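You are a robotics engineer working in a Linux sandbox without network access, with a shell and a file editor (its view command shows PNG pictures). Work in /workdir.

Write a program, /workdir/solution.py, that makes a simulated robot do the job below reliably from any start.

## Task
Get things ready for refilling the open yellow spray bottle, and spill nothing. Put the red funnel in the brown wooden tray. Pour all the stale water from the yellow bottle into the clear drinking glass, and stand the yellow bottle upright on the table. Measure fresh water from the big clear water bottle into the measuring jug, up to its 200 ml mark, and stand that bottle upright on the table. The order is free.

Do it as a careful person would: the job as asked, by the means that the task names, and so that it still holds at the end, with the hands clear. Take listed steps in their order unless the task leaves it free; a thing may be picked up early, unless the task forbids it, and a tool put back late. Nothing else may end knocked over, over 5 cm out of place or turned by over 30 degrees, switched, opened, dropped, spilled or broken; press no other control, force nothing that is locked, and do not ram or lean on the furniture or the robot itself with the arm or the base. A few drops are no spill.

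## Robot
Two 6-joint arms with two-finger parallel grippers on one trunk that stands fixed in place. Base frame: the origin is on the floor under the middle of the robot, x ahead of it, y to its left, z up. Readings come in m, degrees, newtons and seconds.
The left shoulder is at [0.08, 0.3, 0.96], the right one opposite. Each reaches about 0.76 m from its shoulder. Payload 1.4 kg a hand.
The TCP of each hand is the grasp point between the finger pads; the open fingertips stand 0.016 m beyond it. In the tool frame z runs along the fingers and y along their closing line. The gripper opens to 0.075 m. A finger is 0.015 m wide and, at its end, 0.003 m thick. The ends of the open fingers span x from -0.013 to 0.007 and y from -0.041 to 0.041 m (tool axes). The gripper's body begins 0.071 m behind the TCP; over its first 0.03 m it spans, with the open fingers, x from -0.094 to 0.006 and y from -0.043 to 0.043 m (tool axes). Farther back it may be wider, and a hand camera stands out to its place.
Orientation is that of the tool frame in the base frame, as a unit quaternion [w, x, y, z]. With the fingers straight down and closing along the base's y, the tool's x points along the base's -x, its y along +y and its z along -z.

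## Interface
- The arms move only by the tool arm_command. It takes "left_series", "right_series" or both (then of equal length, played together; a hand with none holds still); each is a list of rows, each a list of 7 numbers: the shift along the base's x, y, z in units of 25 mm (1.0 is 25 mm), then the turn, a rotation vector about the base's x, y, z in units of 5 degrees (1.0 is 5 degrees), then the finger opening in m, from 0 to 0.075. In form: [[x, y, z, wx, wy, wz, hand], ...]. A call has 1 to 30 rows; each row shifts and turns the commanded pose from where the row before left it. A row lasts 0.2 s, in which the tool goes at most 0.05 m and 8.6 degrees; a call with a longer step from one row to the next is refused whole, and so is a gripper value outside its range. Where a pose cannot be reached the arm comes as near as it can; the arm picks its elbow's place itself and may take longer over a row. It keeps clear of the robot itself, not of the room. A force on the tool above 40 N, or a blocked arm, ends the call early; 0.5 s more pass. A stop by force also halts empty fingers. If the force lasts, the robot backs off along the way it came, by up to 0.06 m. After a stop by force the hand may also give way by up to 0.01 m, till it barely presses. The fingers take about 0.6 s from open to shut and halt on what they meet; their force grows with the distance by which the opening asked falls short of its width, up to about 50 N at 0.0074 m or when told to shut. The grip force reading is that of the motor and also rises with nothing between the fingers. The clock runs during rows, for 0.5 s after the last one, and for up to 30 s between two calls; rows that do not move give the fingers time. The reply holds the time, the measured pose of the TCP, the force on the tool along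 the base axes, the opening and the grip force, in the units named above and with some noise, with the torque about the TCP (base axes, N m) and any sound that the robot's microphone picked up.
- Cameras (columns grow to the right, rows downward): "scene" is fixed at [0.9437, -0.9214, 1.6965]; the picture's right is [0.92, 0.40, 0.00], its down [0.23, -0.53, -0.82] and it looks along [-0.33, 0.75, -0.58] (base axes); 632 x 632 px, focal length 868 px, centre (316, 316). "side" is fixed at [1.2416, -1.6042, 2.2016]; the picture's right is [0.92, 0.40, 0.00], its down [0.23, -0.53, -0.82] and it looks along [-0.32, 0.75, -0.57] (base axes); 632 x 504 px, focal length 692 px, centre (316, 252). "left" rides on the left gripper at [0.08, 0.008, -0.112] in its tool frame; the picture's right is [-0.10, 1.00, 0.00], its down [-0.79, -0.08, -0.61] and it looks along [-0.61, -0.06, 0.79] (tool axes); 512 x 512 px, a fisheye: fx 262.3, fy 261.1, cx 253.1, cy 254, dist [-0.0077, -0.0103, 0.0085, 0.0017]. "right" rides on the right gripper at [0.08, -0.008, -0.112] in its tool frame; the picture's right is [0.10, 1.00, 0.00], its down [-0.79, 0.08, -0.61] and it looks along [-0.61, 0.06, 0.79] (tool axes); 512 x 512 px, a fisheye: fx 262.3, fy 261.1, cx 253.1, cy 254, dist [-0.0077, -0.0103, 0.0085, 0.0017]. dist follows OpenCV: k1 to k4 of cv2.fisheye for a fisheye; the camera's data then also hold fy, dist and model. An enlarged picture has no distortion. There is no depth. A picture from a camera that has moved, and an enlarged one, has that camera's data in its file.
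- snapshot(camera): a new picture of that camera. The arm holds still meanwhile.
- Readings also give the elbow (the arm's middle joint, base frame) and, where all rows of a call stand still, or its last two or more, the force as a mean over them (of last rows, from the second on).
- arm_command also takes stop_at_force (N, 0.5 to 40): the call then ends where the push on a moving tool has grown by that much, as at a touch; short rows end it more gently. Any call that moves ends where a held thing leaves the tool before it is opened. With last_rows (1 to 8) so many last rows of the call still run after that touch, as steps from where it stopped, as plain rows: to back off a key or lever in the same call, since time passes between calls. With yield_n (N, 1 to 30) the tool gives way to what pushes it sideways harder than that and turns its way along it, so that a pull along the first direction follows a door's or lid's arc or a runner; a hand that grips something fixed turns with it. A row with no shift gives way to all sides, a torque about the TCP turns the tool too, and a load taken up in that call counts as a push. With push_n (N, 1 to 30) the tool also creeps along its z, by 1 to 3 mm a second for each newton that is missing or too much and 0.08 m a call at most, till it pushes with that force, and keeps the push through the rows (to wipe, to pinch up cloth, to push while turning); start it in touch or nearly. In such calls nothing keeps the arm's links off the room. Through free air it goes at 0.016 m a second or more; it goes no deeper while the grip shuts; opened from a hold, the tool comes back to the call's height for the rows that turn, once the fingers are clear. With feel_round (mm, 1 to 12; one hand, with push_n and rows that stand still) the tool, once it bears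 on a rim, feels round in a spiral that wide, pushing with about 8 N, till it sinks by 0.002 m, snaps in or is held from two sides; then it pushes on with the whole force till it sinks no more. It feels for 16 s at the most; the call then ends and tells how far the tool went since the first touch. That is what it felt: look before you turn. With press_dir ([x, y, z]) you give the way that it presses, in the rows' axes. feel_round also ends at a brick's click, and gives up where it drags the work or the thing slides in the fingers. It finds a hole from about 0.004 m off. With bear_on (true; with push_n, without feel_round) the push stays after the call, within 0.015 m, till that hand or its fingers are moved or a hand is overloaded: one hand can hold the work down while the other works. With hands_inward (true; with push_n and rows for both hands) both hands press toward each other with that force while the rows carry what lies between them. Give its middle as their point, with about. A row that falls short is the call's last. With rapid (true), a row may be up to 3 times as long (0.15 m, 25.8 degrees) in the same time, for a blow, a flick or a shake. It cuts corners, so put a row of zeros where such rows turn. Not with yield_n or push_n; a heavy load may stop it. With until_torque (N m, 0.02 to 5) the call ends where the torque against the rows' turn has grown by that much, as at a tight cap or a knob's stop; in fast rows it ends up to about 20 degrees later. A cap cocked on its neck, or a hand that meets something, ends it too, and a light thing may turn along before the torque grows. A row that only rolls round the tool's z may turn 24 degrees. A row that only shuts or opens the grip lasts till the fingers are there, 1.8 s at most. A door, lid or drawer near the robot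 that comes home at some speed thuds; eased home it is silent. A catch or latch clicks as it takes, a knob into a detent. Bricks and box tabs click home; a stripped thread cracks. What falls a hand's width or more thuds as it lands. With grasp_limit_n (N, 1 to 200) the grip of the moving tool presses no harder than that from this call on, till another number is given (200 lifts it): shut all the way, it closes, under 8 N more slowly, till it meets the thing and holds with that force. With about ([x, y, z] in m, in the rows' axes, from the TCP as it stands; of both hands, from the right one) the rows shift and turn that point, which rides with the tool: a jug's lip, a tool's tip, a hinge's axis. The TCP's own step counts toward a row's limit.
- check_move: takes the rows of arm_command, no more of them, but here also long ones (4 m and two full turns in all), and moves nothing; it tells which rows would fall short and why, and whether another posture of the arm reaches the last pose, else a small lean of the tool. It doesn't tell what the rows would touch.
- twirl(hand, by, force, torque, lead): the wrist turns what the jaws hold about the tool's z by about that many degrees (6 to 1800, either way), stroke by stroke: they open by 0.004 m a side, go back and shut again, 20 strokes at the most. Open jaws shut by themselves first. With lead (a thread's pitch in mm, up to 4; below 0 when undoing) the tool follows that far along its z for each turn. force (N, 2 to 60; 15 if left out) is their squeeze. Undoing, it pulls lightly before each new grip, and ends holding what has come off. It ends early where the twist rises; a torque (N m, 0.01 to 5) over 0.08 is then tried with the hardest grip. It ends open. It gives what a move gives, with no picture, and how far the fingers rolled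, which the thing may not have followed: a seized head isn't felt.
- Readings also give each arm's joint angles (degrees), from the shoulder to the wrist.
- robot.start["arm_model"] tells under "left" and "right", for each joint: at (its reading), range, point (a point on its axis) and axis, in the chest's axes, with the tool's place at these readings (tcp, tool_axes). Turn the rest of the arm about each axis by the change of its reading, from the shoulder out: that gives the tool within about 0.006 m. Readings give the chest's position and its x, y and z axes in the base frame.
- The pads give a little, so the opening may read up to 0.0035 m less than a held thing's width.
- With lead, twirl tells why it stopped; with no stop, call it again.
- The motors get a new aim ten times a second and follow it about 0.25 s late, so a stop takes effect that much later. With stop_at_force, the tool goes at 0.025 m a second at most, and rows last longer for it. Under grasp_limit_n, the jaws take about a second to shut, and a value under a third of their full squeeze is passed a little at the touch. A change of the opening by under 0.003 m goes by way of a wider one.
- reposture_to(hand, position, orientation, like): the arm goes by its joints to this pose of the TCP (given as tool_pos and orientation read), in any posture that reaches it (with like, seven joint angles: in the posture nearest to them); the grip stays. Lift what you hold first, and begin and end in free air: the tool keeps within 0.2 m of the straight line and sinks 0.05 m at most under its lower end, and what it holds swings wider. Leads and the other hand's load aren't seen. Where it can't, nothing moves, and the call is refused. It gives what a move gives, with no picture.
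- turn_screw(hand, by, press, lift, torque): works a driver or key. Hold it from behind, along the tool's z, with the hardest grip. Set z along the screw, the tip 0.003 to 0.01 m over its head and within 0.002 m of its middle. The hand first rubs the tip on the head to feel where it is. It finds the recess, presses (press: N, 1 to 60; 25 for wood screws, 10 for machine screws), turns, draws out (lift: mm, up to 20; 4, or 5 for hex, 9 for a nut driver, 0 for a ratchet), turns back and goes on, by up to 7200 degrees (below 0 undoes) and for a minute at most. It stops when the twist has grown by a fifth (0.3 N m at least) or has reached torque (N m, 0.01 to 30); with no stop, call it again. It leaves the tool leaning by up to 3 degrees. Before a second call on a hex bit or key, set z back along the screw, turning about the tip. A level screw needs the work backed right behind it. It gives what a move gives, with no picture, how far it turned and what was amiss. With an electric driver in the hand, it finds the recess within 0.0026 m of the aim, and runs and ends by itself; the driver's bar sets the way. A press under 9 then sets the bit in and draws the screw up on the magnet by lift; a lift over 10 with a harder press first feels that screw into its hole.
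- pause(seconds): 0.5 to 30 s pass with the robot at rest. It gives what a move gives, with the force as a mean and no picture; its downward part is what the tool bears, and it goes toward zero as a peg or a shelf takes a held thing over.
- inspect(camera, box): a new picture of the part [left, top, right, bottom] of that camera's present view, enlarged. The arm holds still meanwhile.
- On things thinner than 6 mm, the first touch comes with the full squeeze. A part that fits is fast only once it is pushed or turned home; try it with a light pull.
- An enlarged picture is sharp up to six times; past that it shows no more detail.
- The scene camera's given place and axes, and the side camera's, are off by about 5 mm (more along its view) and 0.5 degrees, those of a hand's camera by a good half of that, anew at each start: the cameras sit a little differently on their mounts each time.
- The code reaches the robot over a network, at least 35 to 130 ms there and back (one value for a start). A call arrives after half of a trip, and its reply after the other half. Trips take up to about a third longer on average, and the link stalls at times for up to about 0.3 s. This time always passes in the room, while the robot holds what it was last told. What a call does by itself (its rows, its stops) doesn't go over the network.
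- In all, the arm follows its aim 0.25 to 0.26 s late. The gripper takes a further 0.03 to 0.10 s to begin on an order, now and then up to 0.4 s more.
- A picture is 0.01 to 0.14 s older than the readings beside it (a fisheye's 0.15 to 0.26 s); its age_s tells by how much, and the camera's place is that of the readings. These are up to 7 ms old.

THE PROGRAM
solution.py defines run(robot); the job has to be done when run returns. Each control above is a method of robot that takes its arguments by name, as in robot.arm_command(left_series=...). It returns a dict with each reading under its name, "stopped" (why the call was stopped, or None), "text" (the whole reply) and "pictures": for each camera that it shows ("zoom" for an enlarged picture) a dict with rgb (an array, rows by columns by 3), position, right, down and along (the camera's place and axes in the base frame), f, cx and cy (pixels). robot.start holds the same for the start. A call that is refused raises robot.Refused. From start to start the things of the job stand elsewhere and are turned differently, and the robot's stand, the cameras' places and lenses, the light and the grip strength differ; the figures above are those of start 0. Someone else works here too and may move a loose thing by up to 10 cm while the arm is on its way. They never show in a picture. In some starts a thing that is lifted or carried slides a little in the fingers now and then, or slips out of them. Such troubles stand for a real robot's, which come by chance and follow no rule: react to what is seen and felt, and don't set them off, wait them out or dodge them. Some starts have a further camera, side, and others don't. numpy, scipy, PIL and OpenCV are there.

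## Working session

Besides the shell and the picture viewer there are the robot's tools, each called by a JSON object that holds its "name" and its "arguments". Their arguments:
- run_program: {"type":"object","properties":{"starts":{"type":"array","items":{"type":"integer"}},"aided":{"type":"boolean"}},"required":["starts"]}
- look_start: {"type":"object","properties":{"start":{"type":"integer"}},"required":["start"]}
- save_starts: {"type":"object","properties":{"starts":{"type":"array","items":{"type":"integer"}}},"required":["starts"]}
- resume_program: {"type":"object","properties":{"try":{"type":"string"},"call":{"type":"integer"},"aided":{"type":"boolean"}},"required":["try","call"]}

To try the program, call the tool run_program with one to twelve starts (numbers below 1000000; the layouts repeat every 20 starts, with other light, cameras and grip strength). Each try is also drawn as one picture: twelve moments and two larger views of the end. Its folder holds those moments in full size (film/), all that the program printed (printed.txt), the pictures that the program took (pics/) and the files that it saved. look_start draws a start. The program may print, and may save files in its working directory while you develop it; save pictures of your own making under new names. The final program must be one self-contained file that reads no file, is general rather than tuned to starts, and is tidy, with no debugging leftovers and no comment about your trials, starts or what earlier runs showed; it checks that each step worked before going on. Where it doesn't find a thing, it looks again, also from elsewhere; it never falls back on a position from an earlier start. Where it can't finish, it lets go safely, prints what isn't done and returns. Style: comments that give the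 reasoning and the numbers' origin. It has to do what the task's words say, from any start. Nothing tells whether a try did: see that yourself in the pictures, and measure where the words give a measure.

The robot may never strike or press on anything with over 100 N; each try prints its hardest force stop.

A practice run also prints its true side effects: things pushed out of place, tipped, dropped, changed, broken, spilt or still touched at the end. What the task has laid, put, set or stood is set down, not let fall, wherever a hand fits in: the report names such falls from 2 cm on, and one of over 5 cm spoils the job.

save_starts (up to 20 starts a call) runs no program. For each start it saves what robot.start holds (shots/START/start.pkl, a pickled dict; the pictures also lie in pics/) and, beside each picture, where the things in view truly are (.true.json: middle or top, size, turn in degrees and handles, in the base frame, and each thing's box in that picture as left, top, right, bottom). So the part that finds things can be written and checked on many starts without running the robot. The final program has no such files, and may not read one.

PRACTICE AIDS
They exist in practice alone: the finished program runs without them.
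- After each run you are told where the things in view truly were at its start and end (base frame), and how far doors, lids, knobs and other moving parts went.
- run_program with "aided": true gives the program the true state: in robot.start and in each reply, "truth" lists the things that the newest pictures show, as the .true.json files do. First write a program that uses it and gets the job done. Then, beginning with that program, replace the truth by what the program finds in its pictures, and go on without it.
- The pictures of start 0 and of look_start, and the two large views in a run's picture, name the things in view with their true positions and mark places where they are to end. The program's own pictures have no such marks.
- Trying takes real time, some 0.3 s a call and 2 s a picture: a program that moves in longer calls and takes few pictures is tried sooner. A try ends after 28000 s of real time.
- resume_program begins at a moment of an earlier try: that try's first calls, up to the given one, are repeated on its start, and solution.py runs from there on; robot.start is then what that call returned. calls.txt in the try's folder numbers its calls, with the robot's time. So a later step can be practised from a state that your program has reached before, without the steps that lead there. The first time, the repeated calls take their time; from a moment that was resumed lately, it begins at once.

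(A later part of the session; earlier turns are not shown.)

View /workdir/view/a.png

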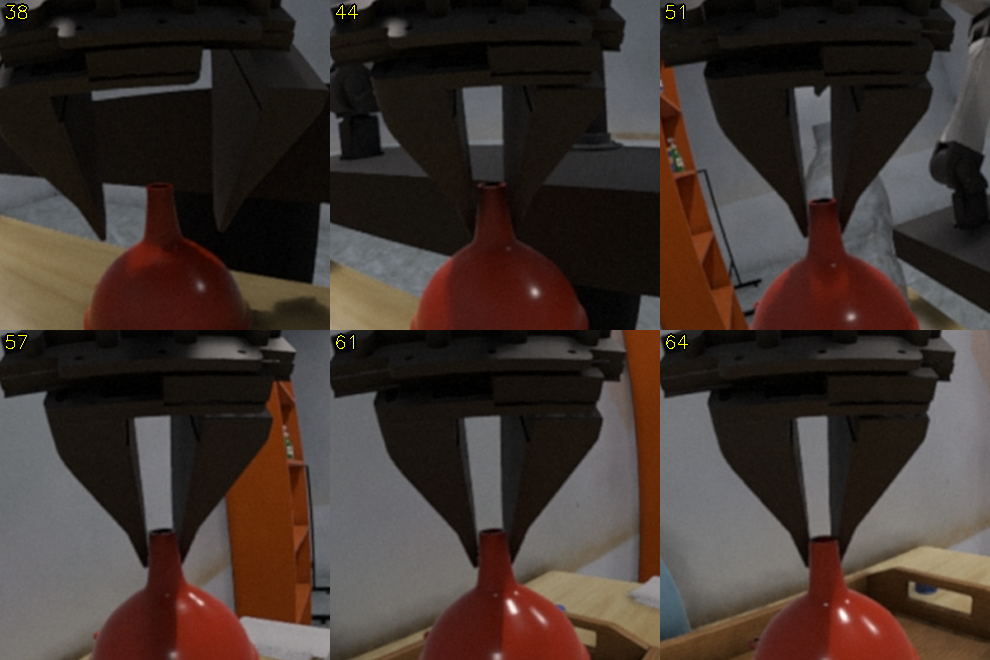

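```bash
cd /workdir; ls; wc -l src/*.py; cat dev/build.sh; cat src/p1_geometry.py
```

```text
__pycache__
bak_src_0701
bak_src_0730
bak_src_0850
bak_src_1020
bak_src_1315
dev
pics
runs
shots
solution.py
src
start0
view
  337 src/p1_geometry.py
  231 src/p2_room.py
  161 src/p3_plans.py
  220 src/p4_vision.py
  204 src/p5_arm.py
  272 src/p6_eyes.py
   88 src/p7_gauge.py
  384 src/p8_job.py
 1897 total
#!/bin/bash
# build.sh [rec.py [experiment.py ...]]: the program, followed by these development files
cd /workdir/dev
cat ../src/p[0-9]_*.py "$@" > ../solution.py
python -m py_compile ../solution.py
import copy
import itertools
from types import SimpleNamespace

import cv2
import numpy as np
from scipy.linalg import block_diag
from scipy.spatial import ConvexHull
from scipy.spatial.transform import Rotation

# ---------------------------------------------------------------------------
# Geometry. Lengths are metres, except in the tables of shapes (millimetres).
# ---------------------------------------------------------------------------

UP = np.array([0.0, 0.0, 1.0])
TABLE = 0.75  # height of the table top above the floor
SIGN = {"left": 1.0, "right": -1.0}
OTHER = {"left": "right", "right": "left"}
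OPEN = 0.075
rad, deg, norm = np.radians, np.degrees, np.linalg.norm


def unit(v):
    return v / (norm(v, axis=-1, keepdims=True) + 1e-12)


def turn(rotation_vector):
    return Rotation.from_rotvec(rotation_vector).as_matrix()


def rotvec(R):
    return Rotation.from_matrix(R).as_rotvec()


def inverse(R):
    return np.swapaxes(R, -1, -2)


def about(axis, angle):
    """Rotation matrices about coordinate axis 0, 1 or 2."""
    angle = np.asarray(angle, float)
    R = np.zeros(angle.shape + (3, 3))
    i, j = (axis + 1) % 3, (axis + 2) % 3
    R[..., axis, axis] = 1
    R[..., i, i] = R[..., j, j] = np.cos(angle)
    R[..., j, i] = np.sin(angle)
    R[..., i, j] = -np.sin(angle)
    return R


def heading(azimuth):
    return about(2, azimuth)[..., 0]


def combinations(*values):
    """Every combination of the values, as one flat array for each argument."""
    return [a.ravel() for a in np.meshgrid(*values, indexing="ij")]


class Pose:
    """A place p and an orientation R; both may be stacks of many."""

    def __init__(self, p, R=np.eye(3)):
        self.p, self.R = np.array(p, float), np.array(R, float)

    def __matmul__(self, other):
        return Pose(self.p + (self.R @ other.p[..., None])[..., 0], self.R @ other.R)

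    def __getitem__(self, index):
        return Pose(self.p[index], self.R[index])

    def inv(self):
        return Pose(-(inverse(self.R) @ self.p[..., None])[..., 0], inverse(self.R))

    def shifted(self, shift):
        return Pose(self.p + shift, self.R)

    def carry(self, points):
        return self.p[..., None, :] + points @ inverse(self.R)

    def nudge(self, step):
        self.p, self.R = self.p + step[:3], turn(step[3:]) @ self.R

    def step_to(self, other):
        """The nudge that leads to the other pose."""
        return np.r_[other.p - self.p, rotvec(other.R @ self.R.T)]

    def put(self, pose):
        self.p, self.R = pose.p.copy(), pose.R.copy()

    def tilt(self):
        return np.arccos(np.clip(self.R[..., 2, 2], -1, 1))


# The arm, from robot.start["arm_model"]. The joints are: turn, shoulder, elbow,
# wrist pitch, wrist yaw and roll; at zero the arm points straight up.
SHOULDER = np.array([0.02, 0, 0])
UPPER_ARM = np.array([0, 0, 0.264])
FOREARM = np.array([-0.06, 0, 0.245])
WRIST = np.array([0, 0, 0.074])
TOOL = np.array([0.044, 0, 0.1663])
BASE = {side: np.array([0.06, 0.3 * sign, 0.96]) for side, sign in SIGN.items()}
# The joints' ranges, drawn in where the arm would be straight (elbow 14), the
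# wrist singular (yaw 90) or the hand behind the robot.
LOW = rad([-125, -80, 20, -88, -86, -118])
HIGH = rad([125, 118, 175, 88, 86, 118])
STIFFNESS = np.array([80, 80, 80, 10, 10, 10])  # N m per radian, from how the joints lag under a bottle


class Chain:
    """The kinematics of an arm. A posture is what its six motors read.

    errors holds what is wrong with the model: the zeros of the six joints, and a shift and a turn of the base.
    """

    def __init__(self, side, errors=np.zeros(12)):
        self.side, self.errors = side, errors

    @property
    def base(self):
        return Pose(BASE[self.side] + self.errors[6:9], turn(self.errors[9:]))

    def links(self, posture):
        """Poses of the upper arm, the forearm, the wrist, the yaw link and the tool."""
        q, base = posture + self.errors[:6], self.base
        turned = base.R @ about(2, q[..., 0])
        upper, fore, wrist = (turned @ about(1, q[..., 1:k].sum(-1)) for k in (2, 3, 4))
        yawed = wrist @ about(0, q[..., 4])
        rolled = yawed @ about(2, q[..., 5])
        steps = [turned @ SHOULDER, upper @ UPPER_ARM, fore @ FOREARM, wrist @ WRIST, rolled @ TOOL]
        return [Pose(p, R) for p, R in zip(base.p + np.cumsum(steps, 0), (upper, fore, wrist, yawed, rolled))]

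    def forward(self, posture):
        return self.links(posture)[-1]

    def solve(self, tool):
        """Postures for tool poses, elbow up; NaN where out of reach."""
        tool = self.base.inv() @ tool
        w = tool.p - tool.R @ TOOL
        azimuth = np.arctan2(w[..., 1], w[..., 0])
        R = about(2, -azimuth) @ tool.R
        pitch = (np.arctan2(R[..., 0, 2], R[..., 2, 2]) + 0.5) % (2 * np.pi) - 0.5
        yaw = np.arcsin(np.clip(-R[..., 1, 2], -1, 1))
        roll = np.arctan2(R[..., 1, 0], R[..., 1, 1])
        out = np.hypot(w[..., 0], w[..., 1]) - SHOULDER[0] - WRIST[2] * np.sin(pitch)
        up = w[..., 2] - WRIST[2] * np.cos(pitch)
        a, b = norm(UPPER_ARM), norm(FOREARM)
        cos = (out**2 + up**2 - a * a - b * b) / (2 * a * b)
        bend = np.where(np.abs(cos) <= 1, np.arccos(np.clip(cos, -1, 1)), np.nan)
        shoulder = np.arctan2(out, up) - np.arctan2(b * np.sin(bend), a + b * np.cos(bend))
        elbow = bend + np.arctan2(-FOREARM[0], FOREARM[2])
        return np.stack([azimuth, shoulder, elbow, pitch - shoulder - elbow, yaw, roll], -1) - self.errors[:6]

    def slopes(self, posture, part):
        """How a part that rides on the tool shifts and turns with each of the errors."""
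        pose = self.forward(posture) @ part
        return np.transpose([pose.step_to(Chain(self.side, self.errors + small).forward(posture) @ part) / 1e-5
                             for small in 1e-5 * np.eye(12)])

    def sag(self, posture, load):
        """How far the joints give for each newton of a load; its water runs toward the middle as it is tipped."""
        held = self.forward(posture[..., None, :]) @ load
        nudged = self.forward(posture[..., None, :] + 1e-4 * np.eye(6)) @ load
        centre = load.shape.height * np.interp(held.tilt(), rad([55, 90]), (0.2, 0.42))
        sinks = (held.p - nudged.p)[..., 2] + centre * (held.R - nudged.R)[..., 2, 2]
        return sinks / 1e-4 / STIFFNESS


def leeway(q):
    """How far the joints are from the ends of their ranges, in radians."""
    return np.nan_to_num(np.minimum(q - LOW, HIGH - q).min(-1), nan=-1)


def pointing(azimuth, dip):
    """Tool orientation with the fingers toward azimuth, dipped under the level."""
    return about(2, azimuth) @ about(1, np.pi / 2 + dip)


# ---------------------------------------------------------------------------
# The shapes of the things, measured from enlarged pictures of them.
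# ---------------------------------------------------------------------------

EDGE, RIDGE = 0, 1  # an outline shows as a step in colour, a clear rim as a bright line


def facing(points, tangents, eye, outward):
    """Normals of a curve that lie across the line of sight."""
    n = unit(np.cross(tangents, points - eye))
    return n * np.sign((n * outward).sum(-1, keepdims=True) + 1e-12)


def circle(z, r, eye, gap):
    spokes = heading(np.linspace(-np.pi, np.pi, max(12, int(2 * np.pi * r / gap)), endpoint=False))
    points = spokes * r + UP * z
    return points, facing(points, np.cross(UP, spokes), eye, spokes)


def segment(a, b, eye, outward, gap):
    n = int(norm(b - a) / gap) + 1
    points = a + (b - a) * ((np.arange(n) + 0.5) / n)[:, None]
    return points, facing(points, b - a, eye, outward)


class Lathe:
    """A body of revolution, given as (height, radius) pairs."""

    def __init__(self, profile, rim=False):
        self.z, self.r = np.array(profile, float).T / 1000
        self.height, self.rim = self.z[-1], rim

    def radius(self, z):
        return np.interp(z, self.z, self.r)

    def outline(self, eye, gap):
        """Points of the silhouette seen from eye, their normals and their kinds."""
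        away, azimuth = np.hypot(eye[0], eye[1]) + 1e-9, np.arctan2(eye[1], eye[0])
        lean = np.arctan2(-np.diff(self.r), np.diff(self.z))
        length = np.append(0, np.cumsum(np.hypot(np.diff(self.r), np.diff(self.z))))
        s = np.arange(gap / 2, length[-1], gap)
        z, r, a = np.interp(s, length, self.z), np.interp(s, length, self.r), lean[np.searchsorted(length, s) - 1]
        cos = (r - np.tan(a) * (eye[2] - z)) / away  # where the line of sight grazes the wall
        k = np.abs(cos) < 1
        parts = [(z[k], r[k], sign * np.arccos(cos[k]), a[k]) for sign in (1, -1)]
        bounds = np.r_[-np.pi / 2, lean, np.pi / 2]
        for z, r, below, above in zip(self.z, self.r, bounds[:-1], bounds[1:]):  # and its corners
            if above > below:
                psi = np.linspace(-np.pi, np.pi, max(12, int(2 * np.pi * r / gap)), endpoint=False)
                a = np.arctan((r - away * np.cos(psi)) / (eye[2] - z + 1e-9))
                k = (a > below) & (a < above)
                parts.append((np.full(k.sum(), z), np.full(k.sum(), r), psi[k], a[k]))
        z, r, psi, a = (column[:, None] for column in np.concatenate(parts, 1))
        spokes = heading(psi[:, 0] + azimuth)
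        points, normals = spokes * r + UP * z, spokes * np.cos(a) + UP * np.sin(a)
        levels, sight = np.linspace(0, self.height, 40), points - eye
        passing = eye[:2] + sight[:, None, :2] * ((levels - eye[2]) / (sight[:, 2:] + 1e-9))[..., None]
        k = (norm(passing, axis=-1) > self.radius(levels) - 0.0005).all(1)  # not hidden by the body
        pieces = [(points[k], normals[k], EDGE)]
        if self.rim:
            pieces.append((*circle(self.height - 0.001, self.r[-1] - 0.0012, eye, gap), RIDGE))
        return pieces

    def balls(self):
        """Spheres (x, y, z, radius) that fill it: a row along the axis and a ring at the foot."""
        z = np.linspace(0.75 * self.r.max(), self.height - self.r[-1] / 2, int(self.height / 0.022))
        ring = heading(rad(np.arange(0, 360, 60))) * (self.radius(0.012) - 0.014) + UP * 0.014
        return np.vstack([np.c_[0 * z, 0 * z, z, self.radius(z)], np.c_[ring, np.full(6, 0.015)]])


class Jug(Lathe):
    """The rim bulges by 12 mm to a spout; the handle is a flat rod, 11 by 18 mm, across from it."""

    def outline(self, eye, gap):
        (points, normals, _), (rim, across, _) = super().outline(eye, gap)
        from_spout = np.abs(np.arctan2(rim[:, 1], -rim[:, 0]))
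        rim = rim + unit(rim * [1, 1, 0]) * 0.012 * np.exp(-(from_spout[:, None] / rad(20)) ** 1.6)
        round_part = (points[:, 2] < 0.11) | (points[:, 0] > -0.045)
        pieces = [(points[round_part], normals[round_part], EDGE), (rim, across, RIDGE)]
        side = unit(np.cross(UP, eye - (0.094, 0, 0)))
        for out in (side, -side):
            edge = out * norm(side * (0.0055, 0.009, 0))
            pieces.append((*segment(edge + (0.093, 0, 0.035), edge + (0.095, 0, 0.115), eye, out, gap), EDGE))
        return pieces


class Hull:
    """A convex body, given as boxes (x range, y range, heights) that it wraps."""

    def __init__(self, *boxes):
        self.corners = np.array([c for box in boxes for c in itertools.product(*box)], float) / 1000
        self.hull, self.height = ConvexHull(self.corners), self.corners[:, 2].max()

    def outline(self, eye, gap):
        front = self.hull.equations @ np.append(eye, 1) > 0
        pieces = []
        for face, k in itertools.product(np.flatnonzero(front), range(3)):
            if not front[self.hull.neighbors[face, k]]:
                a, b = self.corners[np.delete(self.hull.simplices[face], k)]
                pieces.append((*segment(a, b, eye, a - self.corners.mean(0), 2 * gap), EDGE))
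        return pieces


class Fingers:
    """The two edges of each open finger that its hand's camera sees, in the tool frame."""

    EDGES = np.array([[(-9.1, 37.3, 10), (-34.3, 37.3, -28)], [(3.5, 42.1, 8), (11.3, 47.3, -36)]]) / 1000

    def outline(self, eye, gap):
        pieces = []
        for mirror, (a, b) in itertools.product(((1, 1, 1), (1, -1, 1)), self.EDGES):
            outward = ((a + b) / 2 - self.EDGES.mean((0, 1))) * mirror
            pieces.append((*segment(a * mirror, b * mirror, eye, outward, gap / 2), EDGE))
        return pieces


SHAPES = {
    "fingers": Fingers(),
    "funnel": Lathe([(0, 40), (2, 39), (4, 36.8), (10, 35), (16, 32), (22, 28), (28, 22.3), (33, 16.2),
                     (37, 10.7), (41, 7.3), (50, 6), (63.5, 4.6)]),
    "yellow bottle": Lathe([(0, 29), (3, 34.5), (8, 38.5), (16, 40.3), (28, 39.8), (45, 37.8), (70, 33.5),
                            (100, 27.3), (118, 23), (128, 19.5), (134, 15), (138, 12.3), (154, 12.3)]),
    "big bottle": Lathe([(0, 25), (4, 31), (12, 36.3), (25, 39), (135, 39), (155, 38.2), (170, 36.8),
                         (180, 34.9), (190, 33.7), (200, 34.4), (212, 36.1), (228, 37.8), (245, 37.4),
                         (260, 34.2), (275, 27.5), (286, 20.4), (294, 14), (316, 12.5)]),
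    "glass": Lathe([(0, 35), (92, 39.5)], rim=True),
    "jug": Jug([(0, 49.7), (145, 60)], rim=True),
    "tray": Hull([(-158, 158), (-107, 107), [0]], [(-159, 159), (-110, 110), [46]], [(-160, 160), (-45, 45), [62]]),
    "beam": Hull([(-77.6, 162.5), (-432, 432), (794, 857)]),  # the robot's own cross beam
}
TRAY_FLOOR = 0.009
TRAY_INSIDE = np.array([0.144, 0.094])  # half length and half width


class Thing(Pose):
    """A shape in a pose: the origin is the middle of its foot, a jug's handle is along x."""

    def __init__(self, name, p, R=np.eye(3)):
        super().__init__(p, R)
        self.name, self.shape = name, SHAPES[name]

    def at(self, pose):
        moved = copy.copy(self)
        moved.put(pose)
        return moved

    @property
    def fallen(self):
        return self.tilt() > rad(15)

    def balls(self):
        balls = self.shape.balls()
        return self.carry(balls[:, :3]), balls[:, 3]

    def contour(self, eye, gap=0.005):
        pieces = self.shape.outline((eye - self.p) @ self.R, gap)
        points, normals = (np.vstack([piece[k] for piece in pieces]) for k in (0, 1))
        kinds = np.concatenate([np.full(len(piece[0]), piece[2]) for piece in pieces])
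        return self.carry(points), normals @ self.R.T, kinds
```

```bash
cd /workdir; cat src/p2_room.py; cat src/p3_plans.py
```

```text
# ---------------------------------------------------------------------------
# Keeping clear: the arms as spheres (x, y, z, radius), the room as posts and boxes.
# ---------------------------------------------------------------------------


def row(a, b, count, radius):
    return [(*p, radius) for p in np.linspace(a, b, count)]


UPPER_BALLS = np.array(row((0, 0, 30), (0, 0, 264), 6, 43)) / 1000
FORE_BALLS = np.array([(-25, 0, 0, 46)] + row((-60, 0, 40), (-60, 0, 205), 5, 42)) / 1000
WRIST_BALLS = np.array([(0, -12, 0, 42), (0, 12, 0, 42), (0, -15, 30, 33), (0, 15, 30, 33), (-60, 0, 70, 46)]) / 1000
PALM_BALLS = np.array(row((-44, 0, -170), (-44, 0, -115), 3, 32)
                      + [(x, y, -92, 24) for x in (-15, -72) for y in (-24, 24)]
                      + row((12, 0, -122), (60, 0, -122), 3, 12) + [(88, 0, -124, 19)]) / 1000  # with the camera
FINGER_BALLS = np.array([(0, 2, 10, 7), (0, 4, -4, 9), (0, 6, -21, 12), (1, 8, -41, 14), (2, 10, -62, 15),
                         (-12, 3, -5, 8), (-22, 5, -22, 12), (-34, 7, -40, 14), (-25, 9, -60, 16),
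                         (-52, 8, -61, 16), (-78, 4, -75, 16)]) / 1000
# Where the parts lie in the list that body() makes.
UPPER, FORE, HAND, CAMERA, FINGERS, LOAD = (slice(0, 6), slice(6, 17), slice(17, 50), slice(24, 28),
                                            slice(28, 50), slice(50, None))

# Posts (x, y, radius, height) that hold each thing, in its own frame.
POSTS = {
    "funnel": [(0, 0, 45, 15), (0, 0, 32, 32), (0, 0, 12, 64)],
    "yellow bottle": [(0, 0, 41, 65), (0, 0, 34, 100), (0, 0, 27, 130), (0, 0, 14, 154)],
    "big bottle": [(0, 0, 39, 265), (0, 0, 30, 290), (0, 0, 15, 316)],
    "glass": [(0, 0, 40, 92)],
    "jug": [(0, 0, 60, 145), (-57, 0, 17, 145), (70, 0, 13, 137), (90, 0, 12, 135)],
}
TRAY_WALLS = [((0, sign * 0.102, 0), (0.16, 0.008, 0.052)) for sign in (1, -1)] + \
             [((sign * 0.152, 0, 0), (0.008, 0.11, 0.062)) for sign in (1, -1)]
CLUTTER = 0.04  # whatever else lies on the table is lower than this
CELL = 0.01  # of the map of the table, which begins at MAP_CORNER
MAP_CORNER, MAP_SIZE = np.array([0.0, -0.7]), (100, 150)


def body(arm, q, opening=OPEN, load=None):
    """Centres and radii of the spheres of an arm, and of the thing that it holds."""
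    finger = FINGER_BALLS + [0, opening / 2, 0, 0]
    hand = [PALM_BALLS, finger, finger * [1, -1, 1, 1]]
    if load is not None:
        hand.append(np.column_stack(load.balls()))
    upper, fore, wrist, _, tool = arm.links(q)
    parts = ((upper, UPPER_BALLS), (fore, FORE_BALLS), (wrist, WRIST_BALLS), (tool, np.vstack(hand)))
    centres = np.concatenate([link.carry(balls[:, :3]) for link, balls in parts], -2)
    return centres.astype(np.float32), np.concatenate([balls[:, 3] for _, balls in parts]).astype(np.float32)


def from_posts(points, posts):
    x, y, radius, top = np.float32(posts).T
    beside = np.sqrt((points[..., :1] - x) ** 2 + (points[..., 1:2] - y) ** 2) - radius
    return np.sqrt((np.maximum(beside, 0) ** 2 + np.maximum(points[..., 2:] - top, 0) ** 2).min(-1))


def from_box(points, centre, half):
    return norm(np.maximum(np.abs(points - np.float32(centre)) - np.float32(half), 0), axis=-1)


def between(a, a_radii, b, b_radii):
    """For each sphere of a, the gap to the nearest sphere of b."""
    squares = (a * a).sum(-1)[..., None] + (b * b).sum(-1)[..., None, :] - 2 * a @ inverse(b)
    return (np.sqrt(np.maximum(squares, 0)) - b_radii).min(-1) - a_radii


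def joined(parts):
    """Several sets of spheres as one."""
    return np.vstack([np.zeros((0, 3)), *(part[0] for part in parts)]), np.hstack([[], *(part[1] for part in parts)])


def in_sight(eye, points, centres, radii):
    """Which points are not hidden from the eye by the spheres."""
    centres, sight = centres - eye, points - eye
    along = unit(sight) @ centres.T
    nearest = np.clip(along, 0, norm(sight, axis=-1, keepdims=True))
    return ((centres**2).sum(-1) - 2 * nearest * along + nearest**2 > radii**2).all(-1)


def posts_of(thing):
    if thing.fallen:
        centres, radii = thing.balls()
        return np.c_[centres[:, :2], radii, centres[:, 2] + radii]
    posts = np.array(POSTS[thing.name]) / 1000
    centres = thing.carry(posts[:, :3] * [1, 1, 0])
    return np.c_[centres[:, :2], posts[:, 2], thing.p[2] + posts[:, 3]]


class Room:
    """What is known to stand about, and how near a posture comes to it."""

    def __init__(self):
        self.things = {}  # those that stand free, by name
        self.missing = set()  # the names of those that are not where they were last seen
        self.dropped = set()  # and of those that have been dropped
        self.arms = {}  # the spheres of each arm as it stands
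        self.wall = None  # (normal, offset) of the wall behind the table
        self.open_table = np.ones(MAP_SIZE, np.float32)  # each cell's distance from clutter

    def copy(self):
        other = copy.copy(self)
        other.things, other.arms = dict(self.things), dict(self.arms)
        return other

    def standing(self):
        return [thing for name, thing in self.things.items() if name not in self.missing]

    def in_tray(self, point):
        tray = self.things.get("tray")
        return tray is not None and (np.abs((point - tray.p) @ tray.R)[:2] < TRAY_INSIDE).all()

    def on_table(self, point):
        """Whether there is surely bare table under a point; it reaches 0.7 m out from the wall."""
        return self.wall is not None and self.wall[1] - point @ self.wall[0] < 0.65 and not self.in_tray(point)

    def under(self, point):
        """The spot under a point on which a thing would stand."""
        return np.array([*point[:2], TABLE + TRAY_FLOOR * self.in_tray(point)])

    def gap(self, arm, q, opening=OPEN, load=None, landing=False):
        """The least gap of each posture; negative where it touches or can't be taken.

        A landing load and the fingers that hold it may come near the table.
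        """
        q = np.asarray(q)
        flat = q.reshape(-1, 6)
        gaps = np.full(len(flat), -1.0)
        possible = np.flatnonzero(leeway(flat) > rad(1))
        for start in range(0, len(possible), 1000):
            some = possible[start:start + 1000]
            gaps[some] = self._gap(arm, flat[some], opening, load, landing)
        return gaps.reshape(q.shape[:-1])

    def _gap(self, arm, q, opening, load, landing):
        c, r = body(arm, q, opening, load)
        cell = np.clip(((c[..., :2] - MAP_CORNER) / CELL).astype(int), 0, np.subtract(MAP_SIZE, 1))
        height = c[..., 2] - TABLE
        d = np.minimum(height, np.hypot(self.open_table[cell[..., 0], cell[..., 1]], np.maximum(height - CLUTTER, 0)))
        if landing:
            d[:, LOAD] = 1
            d[:, FINGERS] += 0.015
        d = np.minimum(d, from_box(c, (0.0425, 0, 0.825), (0.12, 0.432, 0.032)))  # the beam
        d = np.minimum(d, from_posts(c, [(-0.04, 0, 0.035, 2)]))  # the mast on it
        for name, thing in self.things.items():
            if name == "tray":
                inside = np.float32((c - thing.p) @ thing.R)
                d = np.minimum(d, np.min([from_box(inside, *wall) for wall in TRAY_WALLS], 0))
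            elif load is None or name != load.name:
                d = np.minimum(d, from_posts(c, posts_of(thing)))
        if self.wall is not None:  # tall things stand along the wall, up to 0.11 m out and 0.22 m high
            d = np.minimum(d, self.wall[1] - c @ self.wall[0] - np.interp(height, (0.24, 0.32), (0.11, 0.03)))
        d = (d - r).min(1)
        # The robot keeps clear of itself by its own model, so these need no further margin.
        own = [between(c[:, 12:], r[12:], c[:, :4], r[:4]),
               between(c[:, CAMERA], r[CAMERA], c[:, FORE], r[FORE]),
               from_posts(c[:, 12:], [(*BASE[arm.side][:2], 0.045, 1.0)]) - r[12:]]
        d = np.minimum(d, np.hstack(own).min(1) + 0.015)
        if load is not None:
            d = np.minimum(d, between(c[:, LOAD], r[LOAD], c[:, :17], r[:17]).min(1))
        if OTHER[arm.side] in self.arms:
            d = np.minimum(d, between(c, r, *self.arms[OTHER[arm.side]]).min(1) - 0.01)
        # The rows are tool poses; they name one posture only with the wrist in front of the shoulder.
        wrist = arm.links(q)[3].p - arm.base.p
        ahead = (wrist * heading(q[:, 0])).sum(-1) > 0.08
        return np.where(ahead & (q[:, 1:4].sum(1) > 0), d, -1)


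TRAVEL = np.array([0.45, 0.45, 0.4, 0.3, 0.22, 0.16])  # how far a radian of each joint moves the hand


def travel(a, b):
    return norm((b - a) * TRAVEL, axis=-1)


def route(room, arm, start, goal, opening=OPEN, load=None, most_tilt=np.pi):
    """Postures that lead from start to goal in straight lines of the joints, or None.

    The margin grows with the way from either end, up to the widest for which a way is found.
    """
    ends = room.gap(arm, [start, goal], opening, load)
    rng = np.random.default_rng(0)

    def free(a, b):
        """The free part of the line from a to b, and whether that is all of it."""
        q = np.linspace(a, b, int(travel(a, b) / 0.012) + 2)
        need = np.minimum(ends[0] + 0.15 * travel(q, start), ends[1] + 0.15 * travel(q, goal)) - 0.003
        good = room.gap(arm, q, opening, load) >= np.minimum(need, margin)
        if load is not None:
            good &= (arm.forward(q) @ load).tilt() <= most_tilt
        return q[:len(q) if good.all() else good.argmin()], good.all()

    def grow(tree, aim):
        nearest = int(travel(np.array([q for q, _ in tree]), aim).argmin())
        q, arrived = free(tree[nearest][0], aim)
        if len(q) > 1:
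            tree.append((q[-1] if arrived else q[max(1, 3 * len(q) // 4 - 1)], nearest))
        return len(q) > 1, arrived

    def branch(tree):
        index = len(tree) - 1
        while index >= 0:
            q, index = tree[index]
            yield q

    def shorten(path):
        for _ in range(50):
            if len(path) > 2:
                i, j = sorted(rng.choice(len(path) - 1, 2, replace=False))
                a = path[i] + (path[i + 1] - path[i]) * rng.random() ** 2
                b = path[j + 1] + (path[j] - path[j + 1]) * rng.random() ** 2
                if free(a, b)[1]:
                    path = path[:i + 1] + [a, b] + path[j + 1:]
        kept, i = [start], 0
        while i < len(path) - 1:
            i = next(j for j in range(len(path) - 1, i, -1) if j == i + 1 or free(path[i], path[j])[1])
            kept.append(path[i])
        return kept

    if ends[1] <= 0:
        return None
    for margin, attempts in ((0.05, 150), (0.035, 300), (0.022, 600), (0.012, 1200)):
        if free(start, goal)[1]:
            return [start, goal]
        trees = [(start, -1)], [(goal, -1)]
        for attempt in range(attempts):  # two trees that grow toward each other (RRT-connect)
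            one, two = trees[attempt % 2], trees[1 - attempt % 2]
            aim = start + (goal - start) * rng.uniform(-0.1, 1.1) + rng.normal(size=6) * rng.uniform(0.15, 0.8)
            if grow(one, np.clip(aim, LOW + 0.1, HIGH - 0.1))[0] and grow(two, one[-1][0])[1]:
                return shorten(list(branch(trees[0]))[::-1] + list(branch(trees[1]))[1:])
    return None


# ---------------------------------------------------------------------------
# Plans: how to take a thing so that it can also be poured or put down.
# ---------------------------------------------------------------------------

# height: of the grip on the thing; seat: where that point of its axis lies in the tool frame;
# dips: of the fingers under the level; standoff: the length of the straight way in;
# width: what the jaws read when they hold it; play: how much less they may read, as it slides down
# its taper, before it needs a new hold; weight: in newtons, with its water.
GRIPS = {
    "funnel": SimpleNamespace(height=0.053, seat=(-0.002, 0, 0.004), dips=(25, 30, 35, 40, 50, 60, 75),
                              standoff=0.06, opening=0.05, width=0.0146, play=0.001, weight=0.2),
    # Low enough on the cone, and flat enough, for the mouth to stand clear of the fingers.
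    "yellow bottle": SimpleNamespace(height=0.095, seat=(-0.004, 0, -0.004), dips=(15, 20, 25, 30),
                                     standoff=0.075, opening=OPEN, width=0.06, play=0.005, weight=1.0),
    # Only its waist fits between the jaws, and only with the fingers nearly level.
    "big bottle": SimpleNamespace(height=0.191, seat=(-0.005, 0, -0.008), dips=(0, 8, 16, 24),
                                  standoff=0.08, opening=OPEN, width=0.065, play=0.005, weight=4.5),
}
# A funnel on its side is taken with the very fingertips, since its spout lies on the table.
# The dips are those that the fingers will have once it stands again.
FALLEN = SimpleNamespace(height=0.05, seat=(-0.003, 0, 0.009), dips=(-25, -12, 0, 12, 160, 172))
RISE = 0.06  # of the straight way up from the table, and down to it
# tilts: from before the water reaches the lip to the most that is needed; above: the lip's
# height over the rim at those tilts; short: how far the lip stays short of the middle;
# water: the weight of what is poured.
POURS = {
    "yellow bottle": SimpleNamespace(into="glass", tilts=rad([65, 80, 95, 108, 120, 130]), short=0.012,
                                     above=[0.085, 0.06, 0.042, 0.032, 0.025, 0.022], water=0.7),
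    "big bottle": SimpleNamespace(into="jug", tilts=rad([55, 68, 80, 89, 98]), short=0.015,
                                  above=[0.13, 0.085, 0.056, 0.046, 0.04], water=2.0),
}
# Parked, a hand is above all things, hides none from the room's cameras, and overlooks the table itself.
PARK = {side: rad([12 * sign, -36, 98, 67, 5 * sign, 45 * sign]) for side, sign in SIGN.items()}
AZIMUTHS = rad(np.arange(-180, 180, 7.5))


def merit(gaps, q):
    """How good paths are (last axis: along the path): wide gaps, and joints far from their ends.

    The readings are off by up to 15 mm and 6 degrees, so more than twice that gains nothing.
    """
    gap, spare = gaps.min(-1), deg(leeway(q).min(-1))
    value = -np.exp(-gap / 0.012) - 0.6 * np.exp(-spare / 4)
    return np.where((gap > 0.006) & (spare > 2.5), value, -np.inf)


def in_hand(name, grip, dip):
    """The pose of a thing in the tool frame when it is gripped with that dip."""
    R = pointing(0, dip).T
    return Thing(name, grip.seat - R @ UP * grip.height, R)


def way_in(name, tool):
    """The direction in which the hand comes: level onto a bottle, along the fingers onto the funnel."""
    return tool.R[..., 2] if name == "funnel" else unit(tool.R[..., 2] * [1, 1, 0])


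def landings(room, arm, load, places, turns):
    """Rate standing the load on each place, turned by each angle; the same as picking it up there."""
    grip = GRIPS[load.name]
    tool = Pose(places, turns) @ load.inv()
    steps = np.linspace(0, 1, 4)[:, None]
    tools = Pose(tool.p[:, None], tool.R[:, None])
    back = arm.solve(tools.shifted(-way_in(load.name, tool)[:, None] * steps * grip.standoff))
    up = arm.solve(tools.shifted(UP * steps * RISE))
    q = np.concatenate([back, up], 1)
    gaps = np.full(q.shape[:2], -1.0)
    k = leeway(q).min(1) > 0
    rest = room.copy()
    rest.things.pop(load.name, None)
    gaps[k] = np.hstack([rest.gap(arm, back[k], grip.opening, landing=True),
                         rest.gap(arm, up[k], grip.width, load, landing=True)])
    return merit(gaps, q), q


def pour_path(load, receiver, azimuth, spin, extra, tilts):
    """Tool poses that tip the load toward azimuth with its lip over the receiver."""
    pour, shape = POURS[load.name], load.shape
    azimuth, spin, extra = (np.asarray(a)[..., None] for a in (azimuth, spin, extra))
    height = receiver.shape.height + np.interp(tilts, pour.tilts, pour.above) + extra
    lip = receiver.p + UP * height[..., None] - heading(azimuth) * pour.short
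    R = about(2, azimuth) @ about(1, tilts)
    return Pose(lip - R @ [shape.r[-1], 0, shape.height], R @ about(2, spin)) @ load.inv()


def pours(room, arm, load):
    """The ways to pour with the load as it is held, best first."""
    pour, grip = POURS[load.name], GRIPS[load.name]
    azimuth, spin, extra = combinations(AZIMUTHS, AZIMUTHS, (0, 0.015, 0.03))
    tools = pour_path(load, room.things[pour.into], azimuth, spin, extra, pour.tilts)
    q = arm.solve(tools)
    # Weight that twists about the closing line is held by friction alone, across it by the pads' shape.
    lever = np.cross((tools @ load).R[..., 2], UP)
    twist = np.abs((lever * tools.R[..., 1]).sum(-1)).max(-1)
    k = np.flatnonzero((leeway(q).min(1) > rad(2.5)) & (np.abs(np.diff(q, axis=1)).max((1, 2)) < 0.7))
    value = merit(room.gap(arm, q[k], grip.width, load), q[k]) - 4 * extra[k]
    value -= (0.8 if load.name == "big bottle" else 0.15) * twist[k] ** 2
    order = np.argsort(-value)[:np.isfinite(value).sum()]
    return [SimpleNamespace(value=value[i], q=q[k[i]], style=(azimuth[k[i]], spin[k[i]], extra[k[i]])) for i in order[:300]]


def put_downs(room, arm, load, spots, costs, home):
    """The ways to stand the load on one of these spots, best first.

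    A bottle is to be turned as it was at home. The funnel may be turned any way, and may lean so that a steep
    hold reaches farther or a level one clears the tray: up to 60 degrees it settles on its mouth by itself.
    """
    if load.name == "funnel":
        i, azimuth, lean = combinations(range(len(spots)), AZIMUTHS, rad([0, 10, 20, 45, -25, -45]))
        places = spots[i] + UP * load.shape.r.max() * np.sin(np.abs(lean))[:, None]
        turns, costs = about(2, azimuth) @ about(1, -lean), costs[i] + 1.2 * np.abs(lean)
    else:
        i, twist = combinations(range(len(spots)), rad([0, -15, 15, -40, 40]))
        places, turns, costs = spots[i], about(2, twist) @ home.R, costs[i] + np.abs(twist)
    value, q = landings(room, arm, load, places, turns)
    order = np.argsort(costs - value)[:min(np.isfinite(value).sum(), 300)]
    return [SimpleNamespace(value=value[k] - costs[k], q=q[k], pose=Pose(places[k], turns[k])) for k in order]


def table_places(room, arm, load, home):
    """The ways to stand the load on the table, as near as may be to where it was taken from."""
    away, toward = combinations((0.03, 0.07, 0.12, 0.2), AZIMUTHS[::4])
    spots = home.p + heading(toward) * away[:, None]
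    k = [room.on_table(spot) for spot in spots]
    return put_downs(room, arm, load, np.array([room.under(spot) for spot in [home.p, *spots[k]]]), np.r_[0, 8 * away[k]], home)


def tray_places(room, arm, load):
    """The ways to stand the load in the tray."""
    reach = TRAY_INSIDE - load.shape.r.max() - 0.016
    x, y = combinations(np.linspace(-1, 1, 7) * reach[0], np.linspace(-1, 1, 4) * reach[1])
    spots = room.things["tray"].carry(np.c_[x, y, np.full(len(x), TRAY_FLOOR)])
    return put_downs(room, arm, load, spots, np.zeros(len(x)), None)


def plans(room, arms, name):
    """The ways to take a thing and use it."""
    thing, free, found = room.things[name], room.copy(), []
    free.arms = {side: body(arm, PARK[side]) for side, arm in arms.items()}
    grip = FALLEN if thing.fallen else GRIPS[name]
    # A fallen funnel may be met askew: it swings round its spout as the jaws close.
    skew, spin = combinations(rad([0, -18, 18]) if thing.fallen else [0], AZIMUTHS)
    turns = about(2, skew) @ thing.R @ about(2, spin)
    poses = Pose(thing.p + (thing.R[:, 2] - turns[:, :, 2]) * grip.height, turns)
    for arm, dip in itertools.product(arms.values(), rad(grip.dips)):
        load = in_hand(name, grip, dip)
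        value, q = landings(free, arm, load, poses.p, poses.R)
        if not np.isfinite(value).any():
            continue
        uses = pours(free, arm, load) if name in POURS else tray_places(free, arm, load)
        if thing.fallen and not uses:  # stood up on the table, it can be taken again
            uses = table_places(free, arm, load, thing)
        if not uses:
            continue
        begins, values = np.array([use.q[0] for use in uses]), np.array([use.value for use in uses])
        for i in np.flatnonzero(np.isfinite(value)):
            total = value[i] + (values - 0.15 * travel(q[i, -1], begins)).max() - 0.05 * abs(q[i, 0, 4]) - abs(skew[i])
            found.append(SimpleNamespace(value=total - 0.15 * dip * (name in POURS), arm=arm, load=load, pose=poses[i], q=q[i]))
    return found
```

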